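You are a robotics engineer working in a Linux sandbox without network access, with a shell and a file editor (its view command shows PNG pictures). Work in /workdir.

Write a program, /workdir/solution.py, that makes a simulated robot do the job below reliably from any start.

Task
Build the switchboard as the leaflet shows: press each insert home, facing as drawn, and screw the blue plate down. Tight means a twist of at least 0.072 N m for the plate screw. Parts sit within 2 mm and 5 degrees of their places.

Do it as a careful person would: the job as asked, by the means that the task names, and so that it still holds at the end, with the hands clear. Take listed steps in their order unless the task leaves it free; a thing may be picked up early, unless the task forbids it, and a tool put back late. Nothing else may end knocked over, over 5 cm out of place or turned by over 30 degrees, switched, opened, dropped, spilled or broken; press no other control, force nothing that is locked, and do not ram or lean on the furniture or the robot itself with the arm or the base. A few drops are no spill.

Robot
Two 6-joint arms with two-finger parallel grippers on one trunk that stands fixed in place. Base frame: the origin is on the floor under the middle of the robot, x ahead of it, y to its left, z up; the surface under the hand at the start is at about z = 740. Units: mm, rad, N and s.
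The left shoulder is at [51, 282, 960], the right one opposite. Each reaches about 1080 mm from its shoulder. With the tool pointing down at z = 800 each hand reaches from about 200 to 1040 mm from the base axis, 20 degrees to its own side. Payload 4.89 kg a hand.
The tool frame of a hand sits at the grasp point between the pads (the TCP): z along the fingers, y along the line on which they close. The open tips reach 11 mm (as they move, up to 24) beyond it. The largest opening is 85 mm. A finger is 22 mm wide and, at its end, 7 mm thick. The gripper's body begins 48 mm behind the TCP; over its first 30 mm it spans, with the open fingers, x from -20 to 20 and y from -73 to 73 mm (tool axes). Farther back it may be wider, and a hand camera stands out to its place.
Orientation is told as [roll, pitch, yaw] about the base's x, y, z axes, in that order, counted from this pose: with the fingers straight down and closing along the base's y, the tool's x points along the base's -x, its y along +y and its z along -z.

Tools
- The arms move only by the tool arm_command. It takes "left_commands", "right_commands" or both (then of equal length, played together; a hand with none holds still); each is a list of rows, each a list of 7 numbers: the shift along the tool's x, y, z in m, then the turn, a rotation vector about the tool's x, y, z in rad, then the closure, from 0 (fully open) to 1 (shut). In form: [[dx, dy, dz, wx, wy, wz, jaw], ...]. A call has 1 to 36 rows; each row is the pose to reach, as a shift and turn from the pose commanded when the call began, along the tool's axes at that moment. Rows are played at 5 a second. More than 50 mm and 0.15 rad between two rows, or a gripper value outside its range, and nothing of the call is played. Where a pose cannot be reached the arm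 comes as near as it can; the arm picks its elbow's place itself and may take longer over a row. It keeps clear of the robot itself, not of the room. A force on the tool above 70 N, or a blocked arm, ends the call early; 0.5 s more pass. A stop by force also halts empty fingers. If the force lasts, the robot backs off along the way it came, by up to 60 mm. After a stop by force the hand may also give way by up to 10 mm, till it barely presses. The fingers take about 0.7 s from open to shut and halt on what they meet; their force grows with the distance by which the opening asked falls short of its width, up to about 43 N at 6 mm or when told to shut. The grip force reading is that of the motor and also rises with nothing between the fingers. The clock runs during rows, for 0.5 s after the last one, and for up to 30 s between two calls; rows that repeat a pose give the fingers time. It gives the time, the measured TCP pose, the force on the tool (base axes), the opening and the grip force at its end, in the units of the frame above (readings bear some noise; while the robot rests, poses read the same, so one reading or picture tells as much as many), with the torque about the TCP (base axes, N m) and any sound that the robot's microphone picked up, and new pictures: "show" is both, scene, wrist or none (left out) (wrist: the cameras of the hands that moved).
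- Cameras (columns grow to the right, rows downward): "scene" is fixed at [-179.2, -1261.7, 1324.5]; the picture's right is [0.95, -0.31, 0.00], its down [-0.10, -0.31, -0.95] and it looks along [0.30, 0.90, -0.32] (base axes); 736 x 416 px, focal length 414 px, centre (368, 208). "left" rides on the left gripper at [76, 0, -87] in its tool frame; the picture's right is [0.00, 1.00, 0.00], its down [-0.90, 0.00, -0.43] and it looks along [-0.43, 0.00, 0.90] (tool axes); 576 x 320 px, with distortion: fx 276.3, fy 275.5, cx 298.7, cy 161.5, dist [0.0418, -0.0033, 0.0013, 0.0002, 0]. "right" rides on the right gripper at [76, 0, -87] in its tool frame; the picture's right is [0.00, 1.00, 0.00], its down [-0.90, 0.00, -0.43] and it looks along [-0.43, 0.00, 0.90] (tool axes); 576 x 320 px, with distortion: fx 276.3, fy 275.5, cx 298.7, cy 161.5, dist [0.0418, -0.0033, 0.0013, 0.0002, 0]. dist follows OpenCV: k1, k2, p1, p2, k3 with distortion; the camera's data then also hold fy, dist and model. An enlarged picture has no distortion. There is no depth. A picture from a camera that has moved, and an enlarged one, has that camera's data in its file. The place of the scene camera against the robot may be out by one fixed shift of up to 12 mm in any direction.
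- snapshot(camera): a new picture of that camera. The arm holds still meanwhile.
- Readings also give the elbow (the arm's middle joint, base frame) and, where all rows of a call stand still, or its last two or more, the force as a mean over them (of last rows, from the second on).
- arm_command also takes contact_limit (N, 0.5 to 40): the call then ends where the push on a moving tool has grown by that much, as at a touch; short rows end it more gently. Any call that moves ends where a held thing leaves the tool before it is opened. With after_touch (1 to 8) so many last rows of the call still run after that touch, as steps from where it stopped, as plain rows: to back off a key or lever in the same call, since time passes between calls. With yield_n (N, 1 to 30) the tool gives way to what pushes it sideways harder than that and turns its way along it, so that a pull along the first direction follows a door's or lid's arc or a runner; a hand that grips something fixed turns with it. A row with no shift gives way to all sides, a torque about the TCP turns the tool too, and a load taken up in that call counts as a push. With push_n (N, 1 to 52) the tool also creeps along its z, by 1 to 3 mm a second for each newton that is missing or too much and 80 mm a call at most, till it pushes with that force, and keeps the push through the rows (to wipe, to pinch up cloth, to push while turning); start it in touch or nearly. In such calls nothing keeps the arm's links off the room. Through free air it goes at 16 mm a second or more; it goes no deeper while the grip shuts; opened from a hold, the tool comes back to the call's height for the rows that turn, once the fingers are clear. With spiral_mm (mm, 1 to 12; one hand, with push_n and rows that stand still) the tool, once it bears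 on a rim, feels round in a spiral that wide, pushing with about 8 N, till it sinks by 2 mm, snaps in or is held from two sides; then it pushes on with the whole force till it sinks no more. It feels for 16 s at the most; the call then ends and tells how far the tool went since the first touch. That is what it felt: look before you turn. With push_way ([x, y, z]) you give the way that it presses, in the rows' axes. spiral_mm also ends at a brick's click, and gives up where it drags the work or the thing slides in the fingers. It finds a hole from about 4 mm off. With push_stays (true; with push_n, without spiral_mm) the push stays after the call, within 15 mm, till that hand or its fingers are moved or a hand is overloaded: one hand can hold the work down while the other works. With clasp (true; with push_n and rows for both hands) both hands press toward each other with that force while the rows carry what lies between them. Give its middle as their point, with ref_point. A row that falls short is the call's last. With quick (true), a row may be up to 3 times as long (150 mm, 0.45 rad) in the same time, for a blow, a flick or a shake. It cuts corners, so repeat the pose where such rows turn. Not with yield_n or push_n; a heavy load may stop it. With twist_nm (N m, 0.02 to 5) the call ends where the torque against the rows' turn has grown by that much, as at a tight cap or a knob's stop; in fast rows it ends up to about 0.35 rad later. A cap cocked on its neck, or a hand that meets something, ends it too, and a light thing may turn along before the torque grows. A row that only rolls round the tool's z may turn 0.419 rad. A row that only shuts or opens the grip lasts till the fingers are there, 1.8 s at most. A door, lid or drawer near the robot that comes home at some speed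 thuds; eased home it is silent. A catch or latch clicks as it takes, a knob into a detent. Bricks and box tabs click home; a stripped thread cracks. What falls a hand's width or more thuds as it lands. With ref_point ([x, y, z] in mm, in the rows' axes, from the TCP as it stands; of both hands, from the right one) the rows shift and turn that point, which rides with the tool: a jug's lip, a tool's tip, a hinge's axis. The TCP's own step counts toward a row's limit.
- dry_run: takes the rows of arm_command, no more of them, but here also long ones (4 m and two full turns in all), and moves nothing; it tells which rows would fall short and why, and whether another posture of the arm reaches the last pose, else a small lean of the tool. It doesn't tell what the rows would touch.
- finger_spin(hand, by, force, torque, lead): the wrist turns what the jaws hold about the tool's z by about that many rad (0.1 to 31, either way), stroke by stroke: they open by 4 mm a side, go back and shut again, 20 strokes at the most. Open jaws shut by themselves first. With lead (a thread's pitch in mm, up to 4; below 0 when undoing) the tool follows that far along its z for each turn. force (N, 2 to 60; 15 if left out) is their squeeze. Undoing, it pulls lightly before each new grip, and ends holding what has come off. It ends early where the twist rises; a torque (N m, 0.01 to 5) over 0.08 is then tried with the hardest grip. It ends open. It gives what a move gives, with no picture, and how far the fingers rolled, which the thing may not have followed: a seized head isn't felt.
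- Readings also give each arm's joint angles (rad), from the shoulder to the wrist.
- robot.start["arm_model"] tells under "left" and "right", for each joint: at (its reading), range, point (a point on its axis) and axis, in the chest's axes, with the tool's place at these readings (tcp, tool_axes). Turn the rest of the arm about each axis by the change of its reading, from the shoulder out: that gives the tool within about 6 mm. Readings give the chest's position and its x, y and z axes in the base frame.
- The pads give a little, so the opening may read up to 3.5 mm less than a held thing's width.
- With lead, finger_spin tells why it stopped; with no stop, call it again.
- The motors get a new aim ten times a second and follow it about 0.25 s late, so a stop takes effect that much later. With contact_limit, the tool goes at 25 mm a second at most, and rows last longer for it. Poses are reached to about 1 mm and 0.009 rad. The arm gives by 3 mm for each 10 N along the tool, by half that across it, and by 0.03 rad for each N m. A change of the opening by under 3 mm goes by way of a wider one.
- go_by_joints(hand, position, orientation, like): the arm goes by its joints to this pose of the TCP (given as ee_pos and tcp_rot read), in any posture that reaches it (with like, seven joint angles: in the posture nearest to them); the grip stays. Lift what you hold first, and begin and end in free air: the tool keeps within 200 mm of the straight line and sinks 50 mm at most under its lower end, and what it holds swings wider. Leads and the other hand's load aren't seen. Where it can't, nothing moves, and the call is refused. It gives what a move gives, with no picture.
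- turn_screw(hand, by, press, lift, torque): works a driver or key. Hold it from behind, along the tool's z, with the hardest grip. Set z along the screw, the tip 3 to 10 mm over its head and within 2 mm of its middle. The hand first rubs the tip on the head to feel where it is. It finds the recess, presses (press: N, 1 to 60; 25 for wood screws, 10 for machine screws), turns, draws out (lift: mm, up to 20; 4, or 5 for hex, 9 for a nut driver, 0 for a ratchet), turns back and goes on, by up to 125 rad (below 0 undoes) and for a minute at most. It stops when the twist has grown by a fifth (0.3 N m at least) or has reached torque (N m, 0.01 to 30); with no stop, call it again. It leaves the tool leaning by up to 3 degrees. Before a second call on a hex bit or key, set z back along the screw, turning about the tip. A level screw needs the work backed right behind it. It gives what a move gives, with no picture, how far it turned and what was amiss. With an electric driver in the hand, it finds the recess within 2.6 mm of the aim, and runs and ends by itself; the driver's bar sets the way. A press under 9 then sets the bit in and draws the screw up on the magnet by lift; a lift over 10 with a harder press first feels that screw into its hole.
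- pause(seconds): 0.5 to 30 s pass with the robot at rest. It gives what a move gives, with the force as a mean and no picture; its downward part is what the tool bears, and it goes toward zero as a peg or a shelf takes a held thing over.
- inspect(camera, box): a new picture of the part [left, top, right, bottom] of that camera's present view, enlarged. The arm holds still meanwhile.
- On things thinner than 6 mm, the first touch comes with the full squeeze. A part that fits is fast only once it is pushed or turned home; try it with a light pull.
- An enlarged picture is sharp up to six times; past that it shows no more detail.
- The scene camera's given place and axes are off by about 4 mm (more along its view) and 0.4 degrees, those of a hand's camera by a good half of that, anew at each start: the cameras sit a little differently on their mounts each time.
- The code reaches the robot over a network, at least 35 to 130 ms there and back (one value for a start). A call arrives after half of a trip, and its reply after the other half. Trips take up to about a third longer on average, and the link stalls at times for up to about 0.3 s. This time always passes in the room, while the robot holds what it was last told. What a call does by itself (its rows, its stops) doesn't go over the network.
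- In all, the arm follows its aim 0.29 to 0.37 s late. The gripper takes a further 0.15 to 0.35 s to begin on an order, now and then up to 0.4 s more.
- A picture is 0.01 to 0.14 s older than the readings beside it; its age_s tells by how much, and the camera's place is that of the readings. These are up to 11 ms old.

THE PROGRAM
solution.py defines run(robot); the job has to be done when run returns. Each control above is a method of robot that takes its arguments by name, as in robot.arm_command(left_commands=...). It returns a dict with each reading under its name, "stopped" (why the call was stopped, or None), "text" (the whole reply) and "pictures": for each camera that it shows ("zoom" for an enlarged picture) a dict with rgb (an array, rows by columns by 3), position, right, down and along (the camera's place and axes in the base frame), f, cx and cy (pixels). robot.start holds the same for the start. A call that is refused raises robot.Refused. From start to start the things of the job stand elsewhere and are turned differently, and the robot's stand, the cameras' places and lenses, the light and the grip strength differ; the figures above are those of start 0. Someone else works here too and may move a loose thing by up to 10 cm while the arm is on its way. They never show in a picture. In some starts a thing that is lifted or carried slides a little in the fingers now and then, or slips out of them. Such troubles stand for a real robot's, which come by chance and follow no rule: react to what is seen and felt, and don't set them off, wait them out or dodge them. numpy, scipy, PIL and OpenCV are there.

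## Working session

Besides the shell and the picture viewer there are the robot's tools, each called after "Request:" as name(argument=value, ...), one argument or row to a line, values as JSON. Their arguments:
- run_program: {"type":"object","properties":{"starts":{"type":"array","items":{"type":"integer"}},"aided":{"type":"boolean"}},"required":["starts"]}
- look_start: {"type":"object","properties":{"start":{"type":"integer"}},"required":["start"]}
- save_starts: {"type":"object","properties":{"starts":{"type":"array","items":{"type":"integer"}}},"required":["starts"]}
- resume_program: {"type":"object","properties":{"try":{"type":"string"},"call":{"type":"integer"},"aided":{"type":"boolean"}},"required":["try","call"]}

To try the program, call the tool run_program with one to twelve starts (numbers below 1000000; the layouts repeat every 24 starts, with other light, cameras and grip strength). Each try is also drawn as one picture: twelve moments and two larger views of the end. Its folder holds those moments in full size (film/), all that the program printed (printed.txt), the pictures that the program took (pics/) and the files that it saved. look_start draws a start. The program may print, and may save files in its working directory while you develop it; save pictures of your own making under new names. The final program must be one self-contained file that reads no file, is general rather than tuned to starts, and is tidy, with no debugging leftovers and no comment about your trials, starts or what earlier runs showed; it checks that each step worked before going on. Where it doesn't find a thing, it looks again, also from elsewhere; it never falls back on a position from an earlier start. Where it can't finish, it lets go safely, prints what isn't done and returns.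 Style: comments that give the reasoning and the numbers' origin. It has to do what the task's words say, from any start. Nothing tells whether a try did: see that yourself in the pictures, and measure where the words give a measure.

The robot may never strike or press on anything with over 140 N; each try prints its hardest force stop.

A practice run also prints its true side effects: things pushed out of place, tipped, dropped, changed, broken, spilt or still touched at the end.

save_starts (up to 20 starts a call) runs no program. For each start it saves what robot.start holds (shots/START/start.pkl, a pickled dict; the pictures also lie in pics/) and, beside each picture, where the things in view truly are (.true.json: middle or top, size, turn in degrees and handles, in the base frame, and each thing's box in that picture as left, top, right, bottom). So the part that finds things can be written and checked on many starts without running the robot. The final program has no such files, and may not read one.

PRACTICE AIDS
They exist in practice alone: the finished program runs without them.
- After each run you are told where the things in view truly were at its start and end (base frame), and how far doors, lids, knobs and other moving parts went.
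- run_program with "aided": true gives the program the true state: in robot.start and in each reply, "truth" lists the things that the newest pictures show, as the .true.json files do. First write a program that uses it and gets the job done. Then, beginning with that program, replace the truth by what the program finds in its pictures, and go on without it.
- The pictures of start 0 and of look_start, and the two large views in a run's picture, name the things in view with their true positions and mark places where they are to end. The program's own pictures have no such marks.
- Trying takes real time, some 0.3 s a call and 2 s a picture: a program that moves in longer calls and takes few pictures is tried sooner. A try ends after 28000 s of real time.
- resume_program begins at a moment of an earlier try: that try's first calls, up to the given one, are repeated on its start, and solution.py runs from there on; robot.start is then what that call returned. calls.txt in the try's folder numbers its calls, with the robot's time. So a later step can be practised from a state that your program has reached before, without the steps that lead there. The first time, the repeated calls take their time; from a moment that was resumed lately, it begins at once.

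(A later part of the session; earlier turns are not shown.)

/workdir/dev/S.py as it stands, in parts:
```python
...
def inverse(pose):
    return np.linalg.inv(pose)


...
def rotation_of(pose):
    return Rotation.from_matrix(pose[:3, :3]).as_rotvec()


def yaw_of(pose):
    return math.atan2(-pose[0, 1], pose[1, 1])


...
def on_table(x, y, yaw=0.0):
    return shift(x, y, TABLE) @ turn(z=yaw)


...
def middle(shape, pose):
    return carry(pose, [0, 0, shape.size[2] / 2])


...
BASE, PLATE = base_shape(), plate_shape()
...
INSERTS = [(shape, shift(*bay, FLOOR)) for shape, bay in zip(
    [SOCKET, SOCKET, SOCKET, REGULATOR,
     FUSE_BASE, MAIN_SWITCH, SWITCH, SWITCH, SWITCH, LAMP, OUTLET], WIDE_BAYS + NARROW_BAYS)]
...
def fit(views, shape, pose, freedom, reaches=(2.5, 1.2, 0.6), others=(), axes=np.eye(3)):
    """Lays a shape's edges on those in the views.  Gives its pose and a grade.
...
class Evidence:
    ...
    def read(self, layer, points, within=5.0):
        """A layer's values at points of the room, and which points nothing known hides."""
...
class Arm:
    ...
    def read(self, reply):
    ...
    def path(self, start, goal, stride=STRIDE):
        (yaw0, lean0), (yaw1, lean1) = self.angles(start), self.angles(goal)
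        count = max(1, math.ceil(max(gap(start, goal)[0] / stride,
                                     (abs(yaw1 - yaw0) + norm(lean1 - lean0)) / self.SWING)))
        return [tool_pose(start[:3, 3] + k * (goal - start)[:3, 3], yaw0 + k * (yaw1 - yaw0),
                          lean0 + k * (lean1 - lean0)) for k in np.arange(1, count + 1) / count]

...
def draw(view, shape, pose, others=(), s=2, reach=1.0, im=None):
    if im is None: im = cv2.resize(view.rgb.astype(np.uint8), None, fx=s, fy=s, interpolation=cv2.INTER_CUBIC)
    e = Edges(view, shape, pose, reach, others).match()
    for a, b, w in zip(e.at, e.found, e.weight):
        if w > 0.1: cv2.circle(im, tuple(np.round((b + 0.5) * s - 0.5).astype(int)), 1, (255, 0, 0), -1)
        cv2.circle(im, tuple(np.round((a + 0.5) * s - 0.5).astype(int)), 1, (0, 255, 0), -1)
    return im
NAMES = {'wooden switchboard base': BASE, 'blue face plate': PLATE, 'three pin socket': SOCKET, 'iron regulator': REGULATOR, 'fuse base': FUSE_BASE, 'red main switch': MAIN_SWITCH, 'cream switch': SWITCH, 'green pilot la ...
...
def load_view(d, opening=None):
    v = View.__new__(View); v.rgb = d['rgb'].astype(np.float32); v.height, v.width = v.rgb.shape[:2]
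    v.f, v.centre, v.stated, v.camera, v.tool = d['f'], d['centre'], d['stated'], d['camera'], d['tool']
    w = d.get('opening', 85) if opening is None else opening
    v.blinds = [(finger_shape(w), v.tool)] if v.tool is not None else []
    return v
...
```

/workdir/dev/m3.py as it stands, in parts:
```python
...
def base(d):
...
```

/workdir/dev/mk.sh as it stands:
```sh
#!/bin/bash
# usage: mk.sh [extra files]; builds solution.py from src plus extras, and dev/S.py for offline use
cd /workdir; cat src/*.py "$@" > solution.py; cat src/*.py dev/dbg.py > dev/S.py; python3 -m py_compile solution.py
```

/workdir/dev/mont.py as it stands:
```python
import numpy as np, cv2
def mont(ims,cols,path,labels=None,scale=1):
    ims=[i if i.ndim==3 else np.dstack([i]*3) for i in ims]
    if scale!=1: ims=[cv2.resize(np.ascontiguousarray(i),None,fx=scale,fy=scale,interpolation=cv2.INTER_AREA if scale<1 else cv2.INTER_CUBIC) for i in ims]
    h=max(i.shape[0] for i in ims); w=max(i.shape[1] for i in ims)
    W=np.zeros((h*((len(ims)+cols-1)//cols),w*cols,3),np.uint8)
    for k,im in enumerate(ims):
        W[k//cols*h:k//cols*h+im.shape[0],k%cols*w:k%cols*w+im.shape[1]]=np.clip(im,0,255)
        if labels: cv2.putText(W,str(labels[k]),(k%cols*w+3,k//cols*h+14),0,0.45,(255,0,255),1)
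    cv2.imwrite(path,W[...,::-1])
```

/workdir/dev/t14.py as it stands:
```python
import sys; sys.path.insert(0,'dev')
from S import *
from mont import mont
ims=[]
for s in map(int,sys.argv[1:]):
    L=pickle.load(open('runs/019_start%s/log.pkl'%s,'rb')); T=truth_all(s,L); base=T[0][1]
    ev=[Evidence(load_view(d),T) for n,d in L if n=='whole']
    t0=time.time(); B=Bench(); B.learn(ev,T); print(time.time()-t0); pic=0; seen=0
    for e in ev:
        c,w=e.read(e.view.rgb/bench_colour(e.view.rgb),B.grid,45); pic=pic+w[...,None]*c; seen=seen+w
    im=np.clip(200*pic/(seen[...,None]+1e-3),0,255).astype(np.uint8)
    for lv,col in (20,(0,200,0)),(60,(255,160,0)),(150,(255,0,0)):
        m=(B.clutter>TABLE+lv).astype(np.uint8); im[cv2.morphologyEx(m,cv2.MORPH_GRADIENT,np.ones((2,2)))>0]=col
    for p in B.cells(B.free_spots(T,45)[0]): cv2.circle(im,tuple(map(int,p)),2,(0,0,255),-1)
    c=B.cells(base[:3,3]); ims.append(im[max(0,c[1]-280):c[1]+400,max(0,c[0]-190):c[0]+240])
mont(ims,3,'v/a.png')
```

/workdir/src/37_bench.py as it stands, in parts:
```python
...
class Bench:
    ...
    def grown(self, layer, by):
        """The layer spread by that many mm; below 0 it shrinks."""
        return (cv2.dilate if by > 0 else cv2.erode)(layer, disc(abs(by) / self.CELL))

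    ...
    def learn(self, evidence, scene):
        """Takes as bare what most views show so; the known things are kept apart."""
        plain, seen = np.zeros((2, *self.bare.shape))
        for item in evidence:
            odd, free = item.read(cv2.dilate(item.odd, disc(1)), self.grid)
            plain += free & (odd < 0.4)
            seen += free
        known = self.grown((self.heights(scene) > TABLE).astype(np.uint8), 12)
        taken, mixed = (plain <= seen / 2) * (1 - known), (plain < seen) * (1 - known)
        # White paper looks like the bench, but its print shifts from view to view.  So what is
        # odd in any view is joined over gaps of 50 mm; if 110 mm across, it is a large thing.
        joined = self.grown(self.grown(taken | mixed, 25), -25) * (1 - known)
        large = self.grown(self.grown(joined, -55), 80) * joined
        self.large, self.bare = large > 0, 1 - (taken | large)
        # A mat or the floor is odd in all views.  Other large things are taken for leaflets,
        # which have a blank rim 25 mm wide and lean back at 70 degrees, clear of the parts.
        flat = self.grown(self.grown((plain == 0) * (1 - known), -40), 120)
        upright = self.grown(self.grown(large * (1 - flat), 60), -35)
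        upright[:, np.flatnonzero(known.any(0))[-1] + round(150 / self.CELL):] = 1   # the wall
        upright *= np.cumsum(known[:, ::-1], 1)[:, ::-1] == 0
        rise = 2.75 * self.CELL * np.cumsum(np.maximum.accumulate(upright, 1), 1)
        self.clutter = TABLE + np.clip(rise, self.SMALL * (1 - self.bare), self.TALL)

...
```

View /workdir/v/a.png

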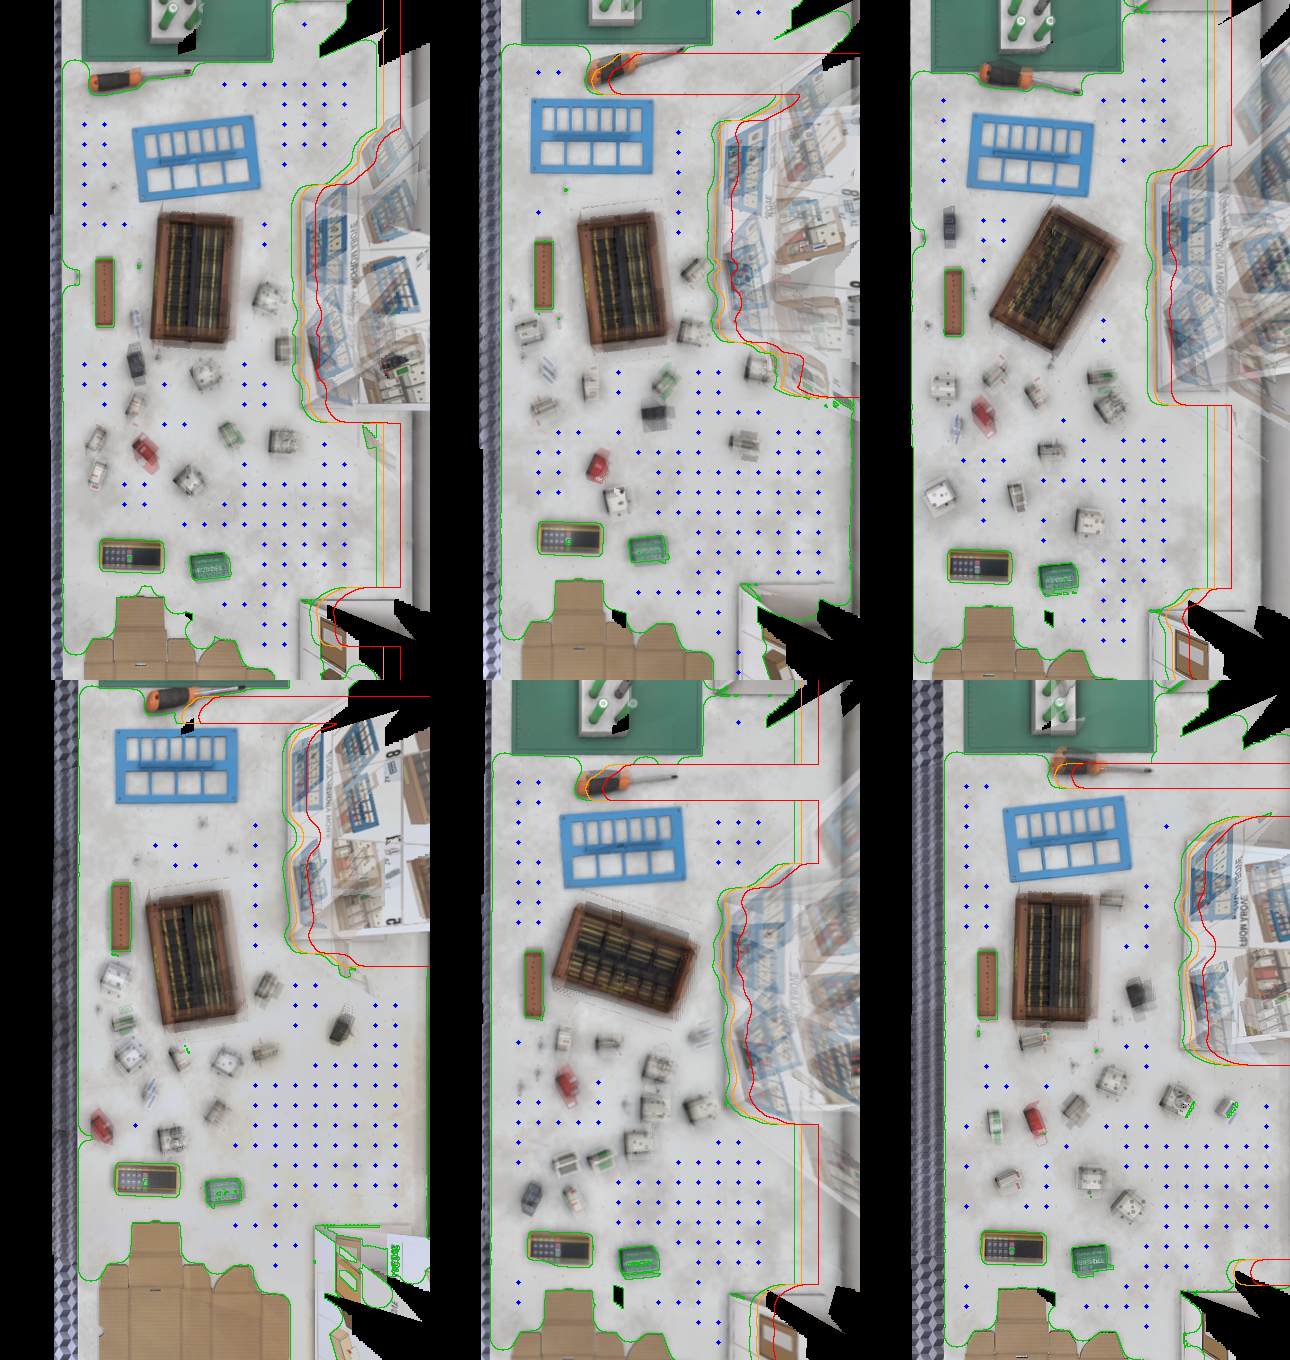

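```bash
cd /workdir && python3 - <<'E'
p='src/37_bench.py'; s=open(p).read()
a=s.index("        large = self.grown(self.grown(joined, -55)"); b=s.index("        rise = 2.75")
s=s[:a]+'''        self.large = self.grown(self.grown(joined, -55), 80) * joined > 0
        self.bare = 1 - (taken | self.large)
        # A mat or the floor is odd in all views.  Other large things at the back are taken for
        # leaflets, which have a blank rim 25 mm wide and lean back at 70 degrees.
        flat = self.grown(self.grown((plain == 0) * (seen > 0) * (1 - known), -40), 70)
        upright = self.grown(self.grown(joined * (1 - flat), -50), 75) * joined * (1 - flat)
        upright = self.grown(self.grown(upright, 60), -35)
        columns = np.nonzero(known)[1]
        upright[:, :round(columns.mean())] = 0
        upright[:, columns.max() + round(150 / self.CELL):] = 1         # there may be a wall
        upright *= np.cumsum(known[:, ::-1], 1)[:, ::-1] == 0           # none before a part
'''+s[b:]
open(p,'w').write(s)
E
dev/mk.sh; sed -i "s/mont(ims,3,'v\/a.png')/mont(ims,6,'v\/a.png',scale=0.55)/" dev/t14.py; python3 dev/t14.py 0 6 14 19 20 21
```

```text
2.983137845993042
2.8083908557891846
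2.631430149078369
2.6526808738708496
2.619271755218506
2.8072164058685303
```

View /workdir/v/a.png

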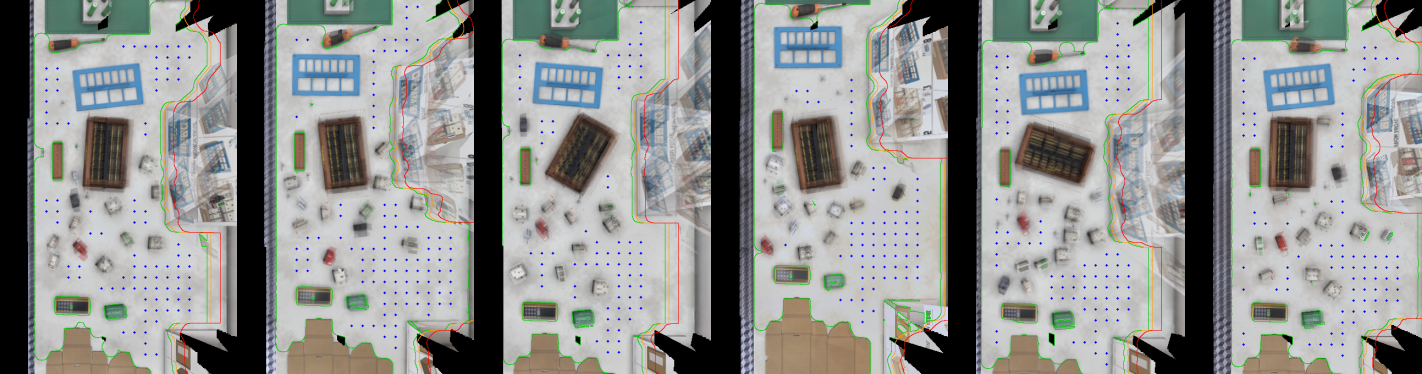

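```bash
cd /workdir && cut -c1-330 runs/018_start25/out.txt; tail -5 runs/018_start25/printed.txt | cut -c1-600; ls runs/018_start25; sed -n 30,48p dev/x8.py
```

```text
cal right [-0.7   0.29  0.13  0.23  0.26 -0.08] [ 592.65 -132.62  740.56    0.      0.01  -90.3 ] 0.9713201180936314 5
screw [ 598.65 -276.83  739.07    0.     -0.     -0.  ] 0.7966101694915254
  servo (0.42, -2) grip 9.3 [ 0.2 -0.5  0.5]
held [ 0.26 -0.64 37.95] 0.6065573770491803
base [ 591.79 -133.25  740.45    0.      0.01  -90.27] 0.9875776397515528
  servo (0.47, 0)   touch [-0.3  -0.16  2.28] [ 0.4 -0.3 -0.2]
  spiral 5 0 [-0.63  0.82  8.39] [-0.8 -3.2  1.4] ['the right tool went since the first touch: [1.0, 0.2, -0.1]', 'stopped in row 6 (right hand): it sank and bears again, or is held from two sides; the commanded pose is now the measured one']
  open 12.8 -8.384016556080496 [-0.6 -0.2  0.6]
  tips on plate -0.7301282671622857 [-0.4 -0.2  5.1]
1 0.01; 3 0.03; 5 0.01; 7 0.04; 9 -0.02; 11 0.05; 13 0.09; 15 0.16; 
0.02 [ 0.02  0.09  0.11  0.05  0.15 -0.1   0.   -0.07  0.09  0.07  0.07] 1.1
0.1 [ 0.    0.15 -0.03  0.05  0.02 -0.06  0.01 -0.11 -0.11 -0.01  0.02] 0.7
0.03 [-0.06 -0.03  0.04  0.06 -0.08  0.06  0.08  0.01  0.1   0.    0.08] 0.6
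0.07 [ 0.01 -0.08 -0.    0.13  0.02 -0.05]
0.08 [ 0.01 -0.13  0.   -0.04  0.02 -0.1 ]
0.09 [ 0.02 -0.13  0.02 -0.14 -0.   -0.1 ]
0.1 [ 0.01 -0.15  0.03 -0.03  0.02 -0.02]
0.12 [ 0.3  -0.01  0.31 -0.01  0.31  0.05]
0.14 [ 0.79  0.07  0.33 -0.09  0.06 -0.1 ]
0.08 13 -0.12 [ 0.9 -0.2 -0.5] 14.4 ['fingers rolled: 0.14', 'strokes: 2', 'stopped: the twist at the wrist rose to the torque asked for']
0.1 12 -0.22 [ 0.   0.2 -0.5] 14.6 ['fingers rolled: 0.017', 'strokes: 2', 'stopped: the twist at the wrist rose to the torque asked for']
0.12 14 0.37 [-0.1 -0.2  0. ] 14.4 ['fingers rolled: 0.593', 'strokes: 2']
0.2 14 0.27 [ 0.5 -0.6  1.9] 14.2 ['fingers rolled: 0.593', 'strokes: 2']
[{'name': 'plate screw', 'centre': [659.0, -246.0, 771.0], 'size': [9.0, 9.0, 20.0], 'yaw': -116.0, 'tilt': 0, 'foot_top_z': [761.0, 781.0]}, {'name': 'plate screw', 'centre': [512.0, 82.0, 750.0], 'size': [9.0, 9.0, 20.0], 'yaw': -143.0, 'tilt': 0, 'foot_top_z': [740.0, 760.0]}]
screw [ 435.12 -218.71  739.98   -0.     -0.     -0.  ] 0.9416666666666667
  servo (0.52, 1) grip 8.5 [ 0.2  0.  -0.6]
held [ 0.43 -0.25 38.69] 0.6545454545454545
base [ 590.95 -133.83  740.44    0.      0.01  -90.05] 0.16666666666666666
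  servo (0.23, 0)   touch [-0.51 -1.12  2.32] [ 0.3  0.1 -0.5]
  spiral 22 0 [-2.4   1.08 34.42] [-0.3  0.3  3.6] ['the right tool went since the first touch: [-0.2, 2.8, 0.0]']
  open 13.7 -34.31593689356066 [ 0.1 -0.9  0.2]
  tips on plate -30.32391527299592 [ 0.4  0.4 -0.8]
1 -0.01; 3 -0.01; 5 -0.01; 7 -0.01; 9 0.01; 11 -0.03; 13 -0.01; 15 -0.01; 
0.02 [-0.01  0.02  0.02  0.03  0.02  0.02  0.   -0.01 -0.03  0.01 -0.01] 1.5
0.1 [-0.01 -0.01 -0.01 -0.03  0.02 -0.04  0.01 -0.03  0.01 -0.03  0.  ] 0.2
0.03 [-0.01 -0.01  0.01  0.06  0.02 -0.01  0.01 -0.03  0.01 -0.02 -0.01] 1.2
0.07 [ 0.8   0.02  0.8  -0.02  0.8   0.01]
0.08 [ 0.8   0.    0.8  -0.03  0.79  0.  ]
0.09 [ 0.79  0.01  0.8  -0.01  0.8  -0.02]
0.1 [ 0.8  -0.05  0.8   0.    0.8  -0.04]
0.12 [ 0.8   0.04  0.8   0.01  0.8  -0.03]
0.14 [ 0.8   0.01  0.8  -0.02  0.8   0.03]
0.08 2 -0.3 [0.5 0.3 0.3] 0.0 ['fingers rolled: 0.0', 'strokes: 0', 'stopped: the jaws are shut, and hold nothing']
0.1 2 -0.3 [ 0.3 -0.5 -0.5] 0.2 ['fingers rolled: 0.0', 'strokes: 0', 'stopped: the jaws are shut, and hold nothing']
0.12 2 -0.31 [ 0.6  0.4 -0.8] 0.1 ['fingers rolled: 0.0', 'strokes: 0', 'stopped: the jaws are shut, and hold nothing']
0.2 2 -0.3 [-0.2  0.3  0.8] 0.2 ['fingers rolled: 0.0', 'strokes: 0', 'stopped: the jaws are shut, and hold nothing']
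[{'name': 'plate screw', 'centre': [659.0, -246.0, 771.0], 'size': [9.0, 9.0, 20.0], 'yaw': -116.0, 'tilt': 0, 'foot_top_z': [761.0, 781.0]}, {'name': 'plate screw', 'centre': [512.0, 82.0, 750.0], 'size': [9.0, 9.0, 20.0], 'yaw': -143.0, 'tilt': 0, 'foot_top_z': [740.0, 760.0]}]
calls.txt
film
film.png
log.pkl
out.txt
pics
printed.txt
solution.py
        keep('sin',a.look([tip,tip+[0,0,22]],10),opening=a.opening)
        if a.pose[2,3]-goal[2,3]>-4:
            print('not in'); a.move(shift(z=40)@a.pose,tool_pose([x,y,830],yaw),g); a.grip(20); continue
        O=1-13/85; a.grip(13); print('  open',a.opening,a.pose[2,3]-goal[2,3],a.force)
        a.play([a.pose]*8,push_n=4); z0=a.pose[2,3]; print('  tips on plate',z0-tip_depth(13)-tip[2],a.force)
        xy=a.pose[:2,3].copy(); P=lambda phi,dz=0:tool_pose([*xy,z0+0.7+dz],yaw-phi)
        a.move(P(0)); a.move(P(-0.6),rest=2)
        for i in range(16):
            it=[]
            for k in range(3): it+=[(P(-0.6),1)]+[(P(f),1) for f in(-0.2,0.2,0.6)]+[(P(0.6),1),(P(0.6),O)]+[(P(f),O) for f in(0.2,-0.2,-0.6,-0.6)]
            t0=a.reply['t']; rows(a,it,twist_nm=0.06); a.reply['stopped'] and print('  strokes',i,round(a.reply['t']-t0),a.pose[:3,3]-P(0)[:3,3],round(wrap(yaw-yaw_of(a.pose)),2),a.opening,a.force,a.torque,rest_of(a.reply))
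            if a.reply['stopped']: keep('spin',a.look([tip,tip+[0,0,10]],10),opening=a.opening)
            if a.reply['stopped']: break
        for tw in (0.08,0.1,0.12,0.15,0.18,0.22,0.3):
            a.grip(13); a.move(P(-0.6)); a.grip(0)
            rows(a,[(P(f),1) for f in np.arange(-0.5,0.61,0.1)],twist_nm=tw); print('   ',tw,round(wrap(yaw-yaw_of(a.pose)),2),a.pose[2,3]-z0,a.opening,a.reply['right_finger_force'],a.force,a.torque[2],heard(a),bool(a.reply['stopped']))
            keep('tw%s'%tw,a.look([tip,tip+[0,0,10]],4),opening=a.opening)
        print(); a.grip(13); a.move(shift(z=60)@a.pose,rest=3); keep('sdone',a.look([tip,tip+[0,0,22]],20),opening=a.opening)
      except Trouble as e: print(e)
```

```bash
cd /workdir && cut -c1-250 runs/013_start25/out.txt | tail -50; python3 -c "
import pickle; s=pickle.load(open('shots/0/start.pkl','rb')); print(s['arm_model']['left']); print(s.keys())"
```

```text
  servo (0.6, -5) 44.8   held seen [ 0.74 -0.14 44.29 -0.12  0.06 -0.14] 0.7364341085271318
  base [ 591.91 -133.52  740.96   -0.03    0.03  -90.51] 0.8293413173652695
  servo (0.37, -1)   down None 3.0 [-0.01  0.52  0.07] [-0.94 -0.8   1.04] [-1.1 -0.4 12.1] [ 0.1  -0.09  0.03] ['heard: snap']
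part socket [ 722.71 -217.87  739.98   -0.      0.    103.42] 0.875
  servo (0.49, 3) 0.1   moved to [ 729. -269.  740.    0.    0.  106.]
part socket [ 729.57 -268.88  740.03   -0.      0.    106.52] 0.875
  servo (0.13, -3) 44.6   held seen [  0.04  -0.13  44.21  -0.34  -0.1  179.72] 0.813953488372093
  base [ 591.9  -133.12  740.54   -0.03    0.03  -90.21] 0.8863636363636364
  servo (0.65, 0)   down None 3.0 [-0.77  0.04  0.27] [-0.29 -1.79 -2.37] [-1.3 -2.  11.3] [ 0.01  0.12 -0.02] ['heard: snap']
part regulator [799.6    9.14 738.36  -0.    -0.   -22.06] 0.8120300751879699
  servo (0.43, 0) 44.7   held seen [ 1.12 -0.3  42.05  0.04 -0.08 -0.19] 0.66
  base [ 591.21 -133.88  740.96   -0.03    0.03  -90.53] 0.8452380952380952
  servo (0.94, 5)   down None 3.1 [0.11 0.17 4.23] [-10.29   7.02   2.24] [-0.3 -0.6 11.8] [ 0.03 -0.06 -0.03] ['heard: snap']
part fuse base [663.19  24.13 737.91  -0.    -0.   -78.  ] 0.8766233766233766
  servo (0.35, -1) 45.3   held seen [ 1.8  -0.44 43.2  -0.18  0.14 -0.24] 0.8242424242424242
  base [ 591.42 -134.62  740.83   -0.03    0.03  -90.63] 0.9561643835616438
  servo (0.75, -1)   down None 3.1 [-1.07  0.55 -1.55] [1.38 0.12 3.05] [-0.3  0.1 12.5] [-0.07 -0.04  0.01] ['heard: snap']
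part main switch [549.83 157.85 740.88  -0.    -0.     5.97] 0.9682539682539683
  servo (0.55, -3) 44.6   held seen [-0.39 -0.49 44.85  0.14  0.23  0.15] 0.794392523364486
  base [ 590.92 -134.69  740.86   -0.03    0.03  -90.46] 0.95822454308094
  servo (0.32, -5)   down None 3.1 [-0.41  0.65 -0.33] [-1.07 -0.25  0.17] [ 1.9 -1.6 10.4] [0.03 0.02 0.  ] ['heard: snap']
part cream switch [909.15 205.59 742.12  -0.    -0.   -11.96] 0.8240740740740741
  servo (0.32, 5) 45.1   held seen [ 0.26 -0.35 45.83 -0.25  0.1   0.22] 0.7232142857142857
  base [ 590.72 -134.33  740.75   -0.03    0.03  -90.39] 0.8874458874458875
  servo (0.41, -5)   down None 3.1 [-0.31  0.89  0.4 ] [-1.4  -1.09  4.69] [-3.1  3.  12.2] [0.09 0.08 0.02] ['heard: snap']
part cream switch [841.15 206.5  741.15  -0.     0.   100.48] 0.8425925925925926
  servo (0.4, 5) 45.0   held seen [  1.75  -0.67  44.28   0.14  -0.43 179.77] 0.7241379310344828
  base [ 590.22 -134.55  740.94   -0.03    0.03  -90.43] 0.9956140350877193
  servo (0.39, -3)   down None 3.1 [0.68 0.41 0.75] [-5.54  1.59 -2.22] [-1.7 -1.  12.5] [ 0.07 -0.06  0.02] ['heard: snap']
part cream switch [573.96 220.67 741.66   0.    -0.   -94.19] 0.9259259259259259
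  servo (0.46, 4) 45.2   held seen [  -1.72   -0.73   45.64    0.45    0.14 -179.52] 0.7946428571428571
  base [ 589.84 -134.54  740.97   -0.03    0.03  -90.27] 0.9920318725099602
  servo (0.43, -7)   down None 3.1 [0.71 0.48 6.86] [-0.09  4.76  3.61] [ 2.7  1.9 11.6] [0.04 0.06 0.02] []
  down None 3.1 [ 1.21  0.88 -0.54] [ 0.93 -0.23  3.64] [ 0.4  1.9 13.5] [0.11 0.04 0.01] ['heard: snap']
part pilot lamp [695.28 228.47 738.56  -0.     0.   152.37] 0.8359375
  servo (0.96, -2) 44.8   held seen [  1.73  -0.5   41.29  -0.05   0.07 179.87] 0.7737226277372263
  base [ 589.61 -134.73  740.63   -0.03    0.03  -90.21] 0.993485342019544
  servo (0.34, -1)   down None 3.1 [0.99 0.65 0.36] [ 0.46  0.13 -5.76] [-0.2  2.5 11.4] [ 0.   -0.16 -0.01] ['heard: snap']
part charging outlet [ 604.8    92.35  741.45    0.      0.   -113.86] 1.0
  servo (0.39, 4) 44.9   held seen [ -0.68  -0.47  45.03   0.26   0.13 179.85] 0.9529411764705882
Traceback (most recent call last):
  File "solution.py", line 849, in run
    try: run0(robot)
         ~~~~^^^^^^^
  File "solution.py", line 784, in run0
    a.move(shift(z=50)@goal,rest=3,stride=25); v=a.look(); b,m=fit([v],BASE,base,(30,30,1,1e-4,1e-4,1),others=others+[(sh,v.tool@held)]); keep('over',v,pose=b,opening=a.opening,held=held)
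    ~~~~~~^^^^^^^^^^^^^^^^^^^^^^^^^^^^^^^^^^^
  File "solution.py", line 601, in move
    raise Trouble(f"the {self.side} arm stopped short ({stopped})")
<run_path>.Trouble: the left arm stopped short (stopped in row 8 (left hand): the held thing left the tool; the commanded pose is now the measured one)
{'at': [0.0651, 0.24871, 0.0, 1.59663, 1.84534, 1.5708, 0.06493], 'range': [[-2.96706, 2.96706], [-1.65806, 1.95477], [0.0, 0.0], [0.03491, 2.86234], [-1.15192, 4.76475], [-2.96706, 2.96706], [-3.05433, 3.05433]], 'point': [[60.0, 420.0, 0.0], [51.0, 282.3, 0.0], [51.0, 282.3, 0.0], [163.9, 406.2, 411.9], [540.5, 381.7, 305.7], [532.2, 254.9, 305.7], [632.0, 248.4, 205.7]], 'axis': [[0.0, 0.0, -1.0], [0.0651, 0.9979, 0.0], [0.0, 0.0, 0.0], [0.0651, 0.9979, 0.0], [-0.0651, -0.9979, 0.0], [0.9979, -0.0651, 0.0], [0.0, 0.0001, 1.0]], 'slides': [False, False, False, False, False, False, False], 'tcp': [632.0, 248.4, 63.6], 'tool_axes': [[-1.0, 0.0002, 0.0], [0.0002, 1.0, -0.0001], [0.0, -0.0001, -1.0]]}
dict_keys(['stopped', 'text', 't', 'left_ee_pos', 'left_tcp_rot', 'left_ft_force', 'left_ft_torque', 'left_gripper_width', 'left_finger_force', 'left_joint angles', 'left_elbow', 'right_ee_pos', 'right_tcp_rot', 'right_ft_force', 'right_ft_torque', 'right_gripper_width', 'right_finger_force', 'right_joint angles', 'right_elbow', 'chest position', 'chest axes', 'pictures', 'arm_model'])
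```

```bash
cd /workdir && cat > dev/t17.py <<'E'
import sys; sys.path.insert(0,'dev')
from S import *
BY={s.name:s for s in NAMES.values()}
for s in 25,49,73:
    L=pickle.load(open('runs/013_start%s/log.pkl'%s,'rb')); print(s)
    placed=[]
    for i,(n,d) in enumerate(L):
        if n=='at': 
            sh=BY[d['shape']]; v=load_view(d); p=on_table(*d['pose'][:2,3],yaw_of(d['pose'])); p[2,3]=740.8
            at,g=fit([v],sh,p,(3,3,0.02,0,0,0.1),(1.5,0.8,0.4)); ga=g
        if n=='grip':
            v=load_view(d); q,g=fit([v],sh,at,(1,1,0.02,0,0,0.03),(1.5,0.8,0.4)); held=inverse(v.tool)@q; gg=g
        if n=='hover': base=d['pose']
        if n=='inhand':
            v=load_view(d); o=[(BASE,base)]+[(a,base@b) for a,b in placed]; out=''
            for fr in (3,0.3,3,0,0.1,0),(3,0.3,0.02,0,0.1,0),(0.02,0.3,3,0,0.1,0):
                q,g=fit([v],sh,v.tool@held,fr,(3,1.5,0.6),o,v.tool[:3,:3]); D=inverse(v.tool)@q
                out+=' | %s %.1f %.2f'%((middle(sh,D)-middle(sh,held)).round(1),math.degrees(rotation_of(D@inverse(held))[1]),g)
            print(sh.name[:6],'%.2f %.2f'%(ga,gg),held[:3,3].round(1),out)
        if n=='done': placed.append(INSERTS[len(placed)])
E
python3 dev/t17.py
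```

```text
25
socket 0.83 0.81 [-0.6 -0.2 44.5]  | [-0.2 -0.   0.2] -0.5 0.77 | [-0.1 -0.1  0. ] -0.6 0.76 | [-0.  -0.1 -0. ] -0.3 0.78
socket 0.86 0.51 [ 0.7 -0.4 44.5]  | [-0.2 -0.3  0.7] 0.2 0.81 | [ 0.3 -0.1  0. ] 0.8 0.82 | [-0.  -0.3  0.4] 0.4 0.89
socket 0.87 0.86 [ 0.1 -0.2 44. ]  | [-0.4 -0.1  0.8] -0.1 0.82 | [-0.1 -0.2  0. ] -0.9 0.88 | [-0.  -0.2  0.4] 0.6 0.91
regula 0.51 0.49 [ 1.3 -0.6 41.7]  | [0.7 0.2 3.5] -1.3 0.41 | [ 2.  -0.2  0. ] -5.1 0.62 | [0.  0.1 4.9] -0.9 0.66
fuse b 0.34 0.42 [ 2.5 -0.4 41.8]  | [ 0.3 -0.1 -1. ] -1.1 0.61 | [-0.3 -0.  -0. ] -0.8 0.34 | [ 0.  -0.1 -0.5] -1.1 0.34
main s 0.84 0.77 [-0.5 -0.5 44.8]  | [ 1.  -0.2 -1.5] -0.4 0.80 | [ 0.1 -0.  -0. ] 0.4 0.88 | [0. 0. 0.] 0.3 0.90
cream  0.80 0.80 [-0.  -0.2 46.3]  | [ 0.3 -0.1 -0.4] -0.1 0.93 | [ 0.1 -0.1 -0. ] 0.2 0.91 | [-0.  -0.1  0.2] 0.3 0.91
cream  0.88 0.91 [ 1.2 -0.7 45.3]  | [ 0.4  0.1 -0.8] 0.1 0.86 | [ 0. -0. -0.] 0.3 0.89 | [ 0. -0. -0.] 0.2 0.89
cream  0.76 0.88 [-1.7 -0.7 45.5]  | [ 0.5  0.1 -0.8] 0.4 0.88 | [ 0.1  0.  -0. ] 0.8 0.88 | [0.  0.  0.2] 0.8 0.88
pilot  0.60 0.66 [ 1.5 -0.5 41.7]  | [-0.3 -0.   0.5] -1.2 0.98 | [-0.1  0.   0. ] -1.6 0.98 | [-0.  0. -0.] -1.2 0.98
49
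socket 0.58 0.51 [ 0.4  1.1 43.4]  | [-0.7  0.4  1. ] -1.4 0.86 | [-0.3  0.3  0. ] -2.3 0.82 | [-0.   0.3  0.4] -0.0 0.80
socket 0.58 0.69 [-0.2  1.  43.8]  | [-0.5 -0.1  1.4] 0.1 0.74 | [0.5 0.1 0. ] 1.4 0.64 | [-0.   0.1  0.7] 1.0 0.83
socket 0.84 0.87 [-0.7  1.1 44.7]  | [-0.2 -0.1  0.1] -0.9 0.84 | [-0.1 -0.1  0. ] -1.0 0.85 | [-0.  -0.1 -0.2] -0.9 0.85
regula 0.26 0.29 [ 0.   1.  42.6]  | [-0.7  0.1  1.5] -2.0 0.74 | [0.1 0.2 0. ] -2.3 0.62 | [-0.   0.2  0.2] -2.1 0.56
fuse b 0.24 0.22 [ 1.5  1.2 40.2]  | [-0.4  0.   0.3] -1.3 0.43 | [-0.2  0.   0. ] -1.4 0.45 | [-0.   0.  -0.2] -1.3 0.44
main s 0.69 0.68 [ 0.9  1.3 43.3]  | [-0.1  0.   0.5] 0.7 0.58 | [ 0.1 -0.1 -0. ] 0.3 0.56 | [ 0.  -0.   0.3] 0.5 0.59
cream  0.87 0.36 [-0.1  0.1 44.7]  | [-0.6  1.3  1.5] 0.8 0.89 | [0.1 1.  0. ] -0.0 0.70 | [-0.   1.1  0.4] 0.4 0.74
cream  0.88 0.79 [-1.2  1.3 43.9]  | [0. 0. 0.] 0.2 0.73 | [ 0.  0. -0.] 0.2 0.72 | [0. 0. 0.] 0.2 0.72
cream  0.87 0.80 [ 1.5  1.4 45.3]  | [-0.1 -0.   0.2] 0.3 0.73 | [ 0. -0.  0.] 0.2 0.73 | [-0.  -0.   0.1] 0.3 0.73
pilot  0.36 0.48 [ 0.5  1.  41.8]  | [-1.4  0.3  2.7] -0.1 0.88 | [-0.1  0.4  0. ] -2.3 0.54 | [-0.   0.6  0.3] -0.6 0.54
chargi 0.58 0.91 [ 0.8  1.2 43.7]  | [ 1.1 -0.  -0.7] 2.2 0.78 | [ 0.4 -0.  -0. ] 1.6 0.78 | [ 0.  -0.   0.2] 0.7 0.86
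fuse b 0.48 0.22 [-0.1 -1.3 40.8]  | [ 7.   1.3 -8. ] 5.4 0.25 | [0.3 0.2 0. ] 1.4 0.23 | [-0.   0.2 -0.3] -1.0 0.25
73
socket 0.79 0.79 [-0.6  0.9 44.1]  | [-0.3 -0.   0.1] -1.3 0.88 | [-0.2 -0.   0. ] -1.5 0.89 | [-0.  -0.1 -0.3] -1.1 0.91
socket 0.81 0.82 [-0.8 -0.1 44.6]  | [-0.1  0.1  0.4] -0.0 0.85 | [0.2 0.2 0. ] 0.2 0.86 | [-0.   0.1  0.2] 0.1 0.82
socket 0.87 0.86 [-0.4  1.  43.9]  | [-0.  -0.1  0.1] -0.1 0.82 | [ 0. -0.  0.] -0.2 0.82 | [-0.  -0.   0.1] -0.0 0.82
regula 0.60 0.53 [ 0.2  0.2 42.7]  | [-0.2  0.1  0.2] -2.1 0.68 | [-0.1  0.1  0. ] -2.1 0.68 | [-0.   0.1 -0.1] -2.1 0.70
fuse b 0.34 0.19 [-0.1  0.3 43. ]  | [ 0.7  0.1 -1.6] -1.3 0.50 | [-0.3  0.1 -0. ] -0.8 0.34 | [ 0.   0.2 -0.5] -1.1 0.34
main s 0.81 0.73 [-1.6  0.5 45. ]  | [ 0.9 -0.1 -1.1] 0.7 0.79 | [ 0.3 -0.  -0. ] 1.2 0.90 | [0.  0.1 0.5] 1.4 0.81
cream  0.81 0.82 [-0.8  0.7 45.7]  | [ 0.2 -0.1 -0.1] 0.7 0.91 | [ 0.2 -0.1  0. ] 0.8 0.91 | [ 0.  -0.1  0.3] 0.9 0.89
cream  0.86 0.84 [-0.9  0.1 45.4]  | [ 0.6  0.2 -0.9] 0.3 0.86 | [ 0.1  0.1 -0. ] 0.6 0.89 | [0.  0.1 0.2] 0.7 0.89
cream  0.88 0.89 [ 0.1  0.6 43.6]  | [ 0.6  0.  -0.9] 0.2 0.89 | [ 0.1 -0.1 -0. ] 0.7 0.92 | [ 0.  -0.1  0.2] 0.7 0.92
pilot  0.69 0.54 [ 1.   0.1 41.7]  | [-0.7  0.2  1.1] -1.1 0.95 | [-0.2  0.2  0. ] -2.0 0.95 | [-0.   0.3 -0.2] -1.5 0.95
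chargi 0.84 0.84 [-1.3  0.3 45.6]  | [ 2.   0.1 -1.9] 2.2 0.78 | [ 0.3  0.1 -0. ] 0.7 0.78 | [ 0.   0.1 -0.2] -0.5 0.58
fuse b 0.31 0.16 [-0.4  0.5 37.7]  | [-1.8  0.  -0.2] -6.8 0.27 | [-1.8  0.1 -0. ] -6.1 0.27 | [-0.   0.  -0.5] -0.3 0.26
```

```bash
cd /workdir && cat > dev/t18.py <<'E'
import sys; sys.path.insert(0,'dev')
from S import *
from mont import mont
BY={s.name:s for s in NAMES.values()}; ims=[]; lab=[]
for s in 49,73:
    L=pickle.load(open('runs/013_start%s/log.pkl'%s,'rb'))
    for i,(n,d) in enumerate(L):
        if n=='at' and d['shape'] in sys.argv[1:]: 
            sh=BY[d['shape']]; v=load_view(d); p=on_table(*d['pose'][:2,3],yaw_of(d['pose'])); p[2,3]=740.6
            at,g=fit([v],sh,p,(3,3,0.002,0,0,0.1),(2.5,1.5,0.8,0.4)); im=draw(v,sh,at,s=1); ims.append(cv2.resize(im,(350,round(350*im.shape[0]/im.shape[1])),interpolation=cv2.INTER_AREA)); lab.append('%s %.2f'%(sh.name,g)); print(im.shape)
mont(ims,4,'v/a.png',lab)
E
python3 dev/t18.py regulator "fuse base" "pilot lamp" "fuse bridge"
```

```text
(320, 576, 3)
(320, 576, 3)
(320, 576, 3)
(320, 576, 3)
(320, 576, 3)
(320, 576, 3)
(320, 576, 3)
(320, 576, 3)
```

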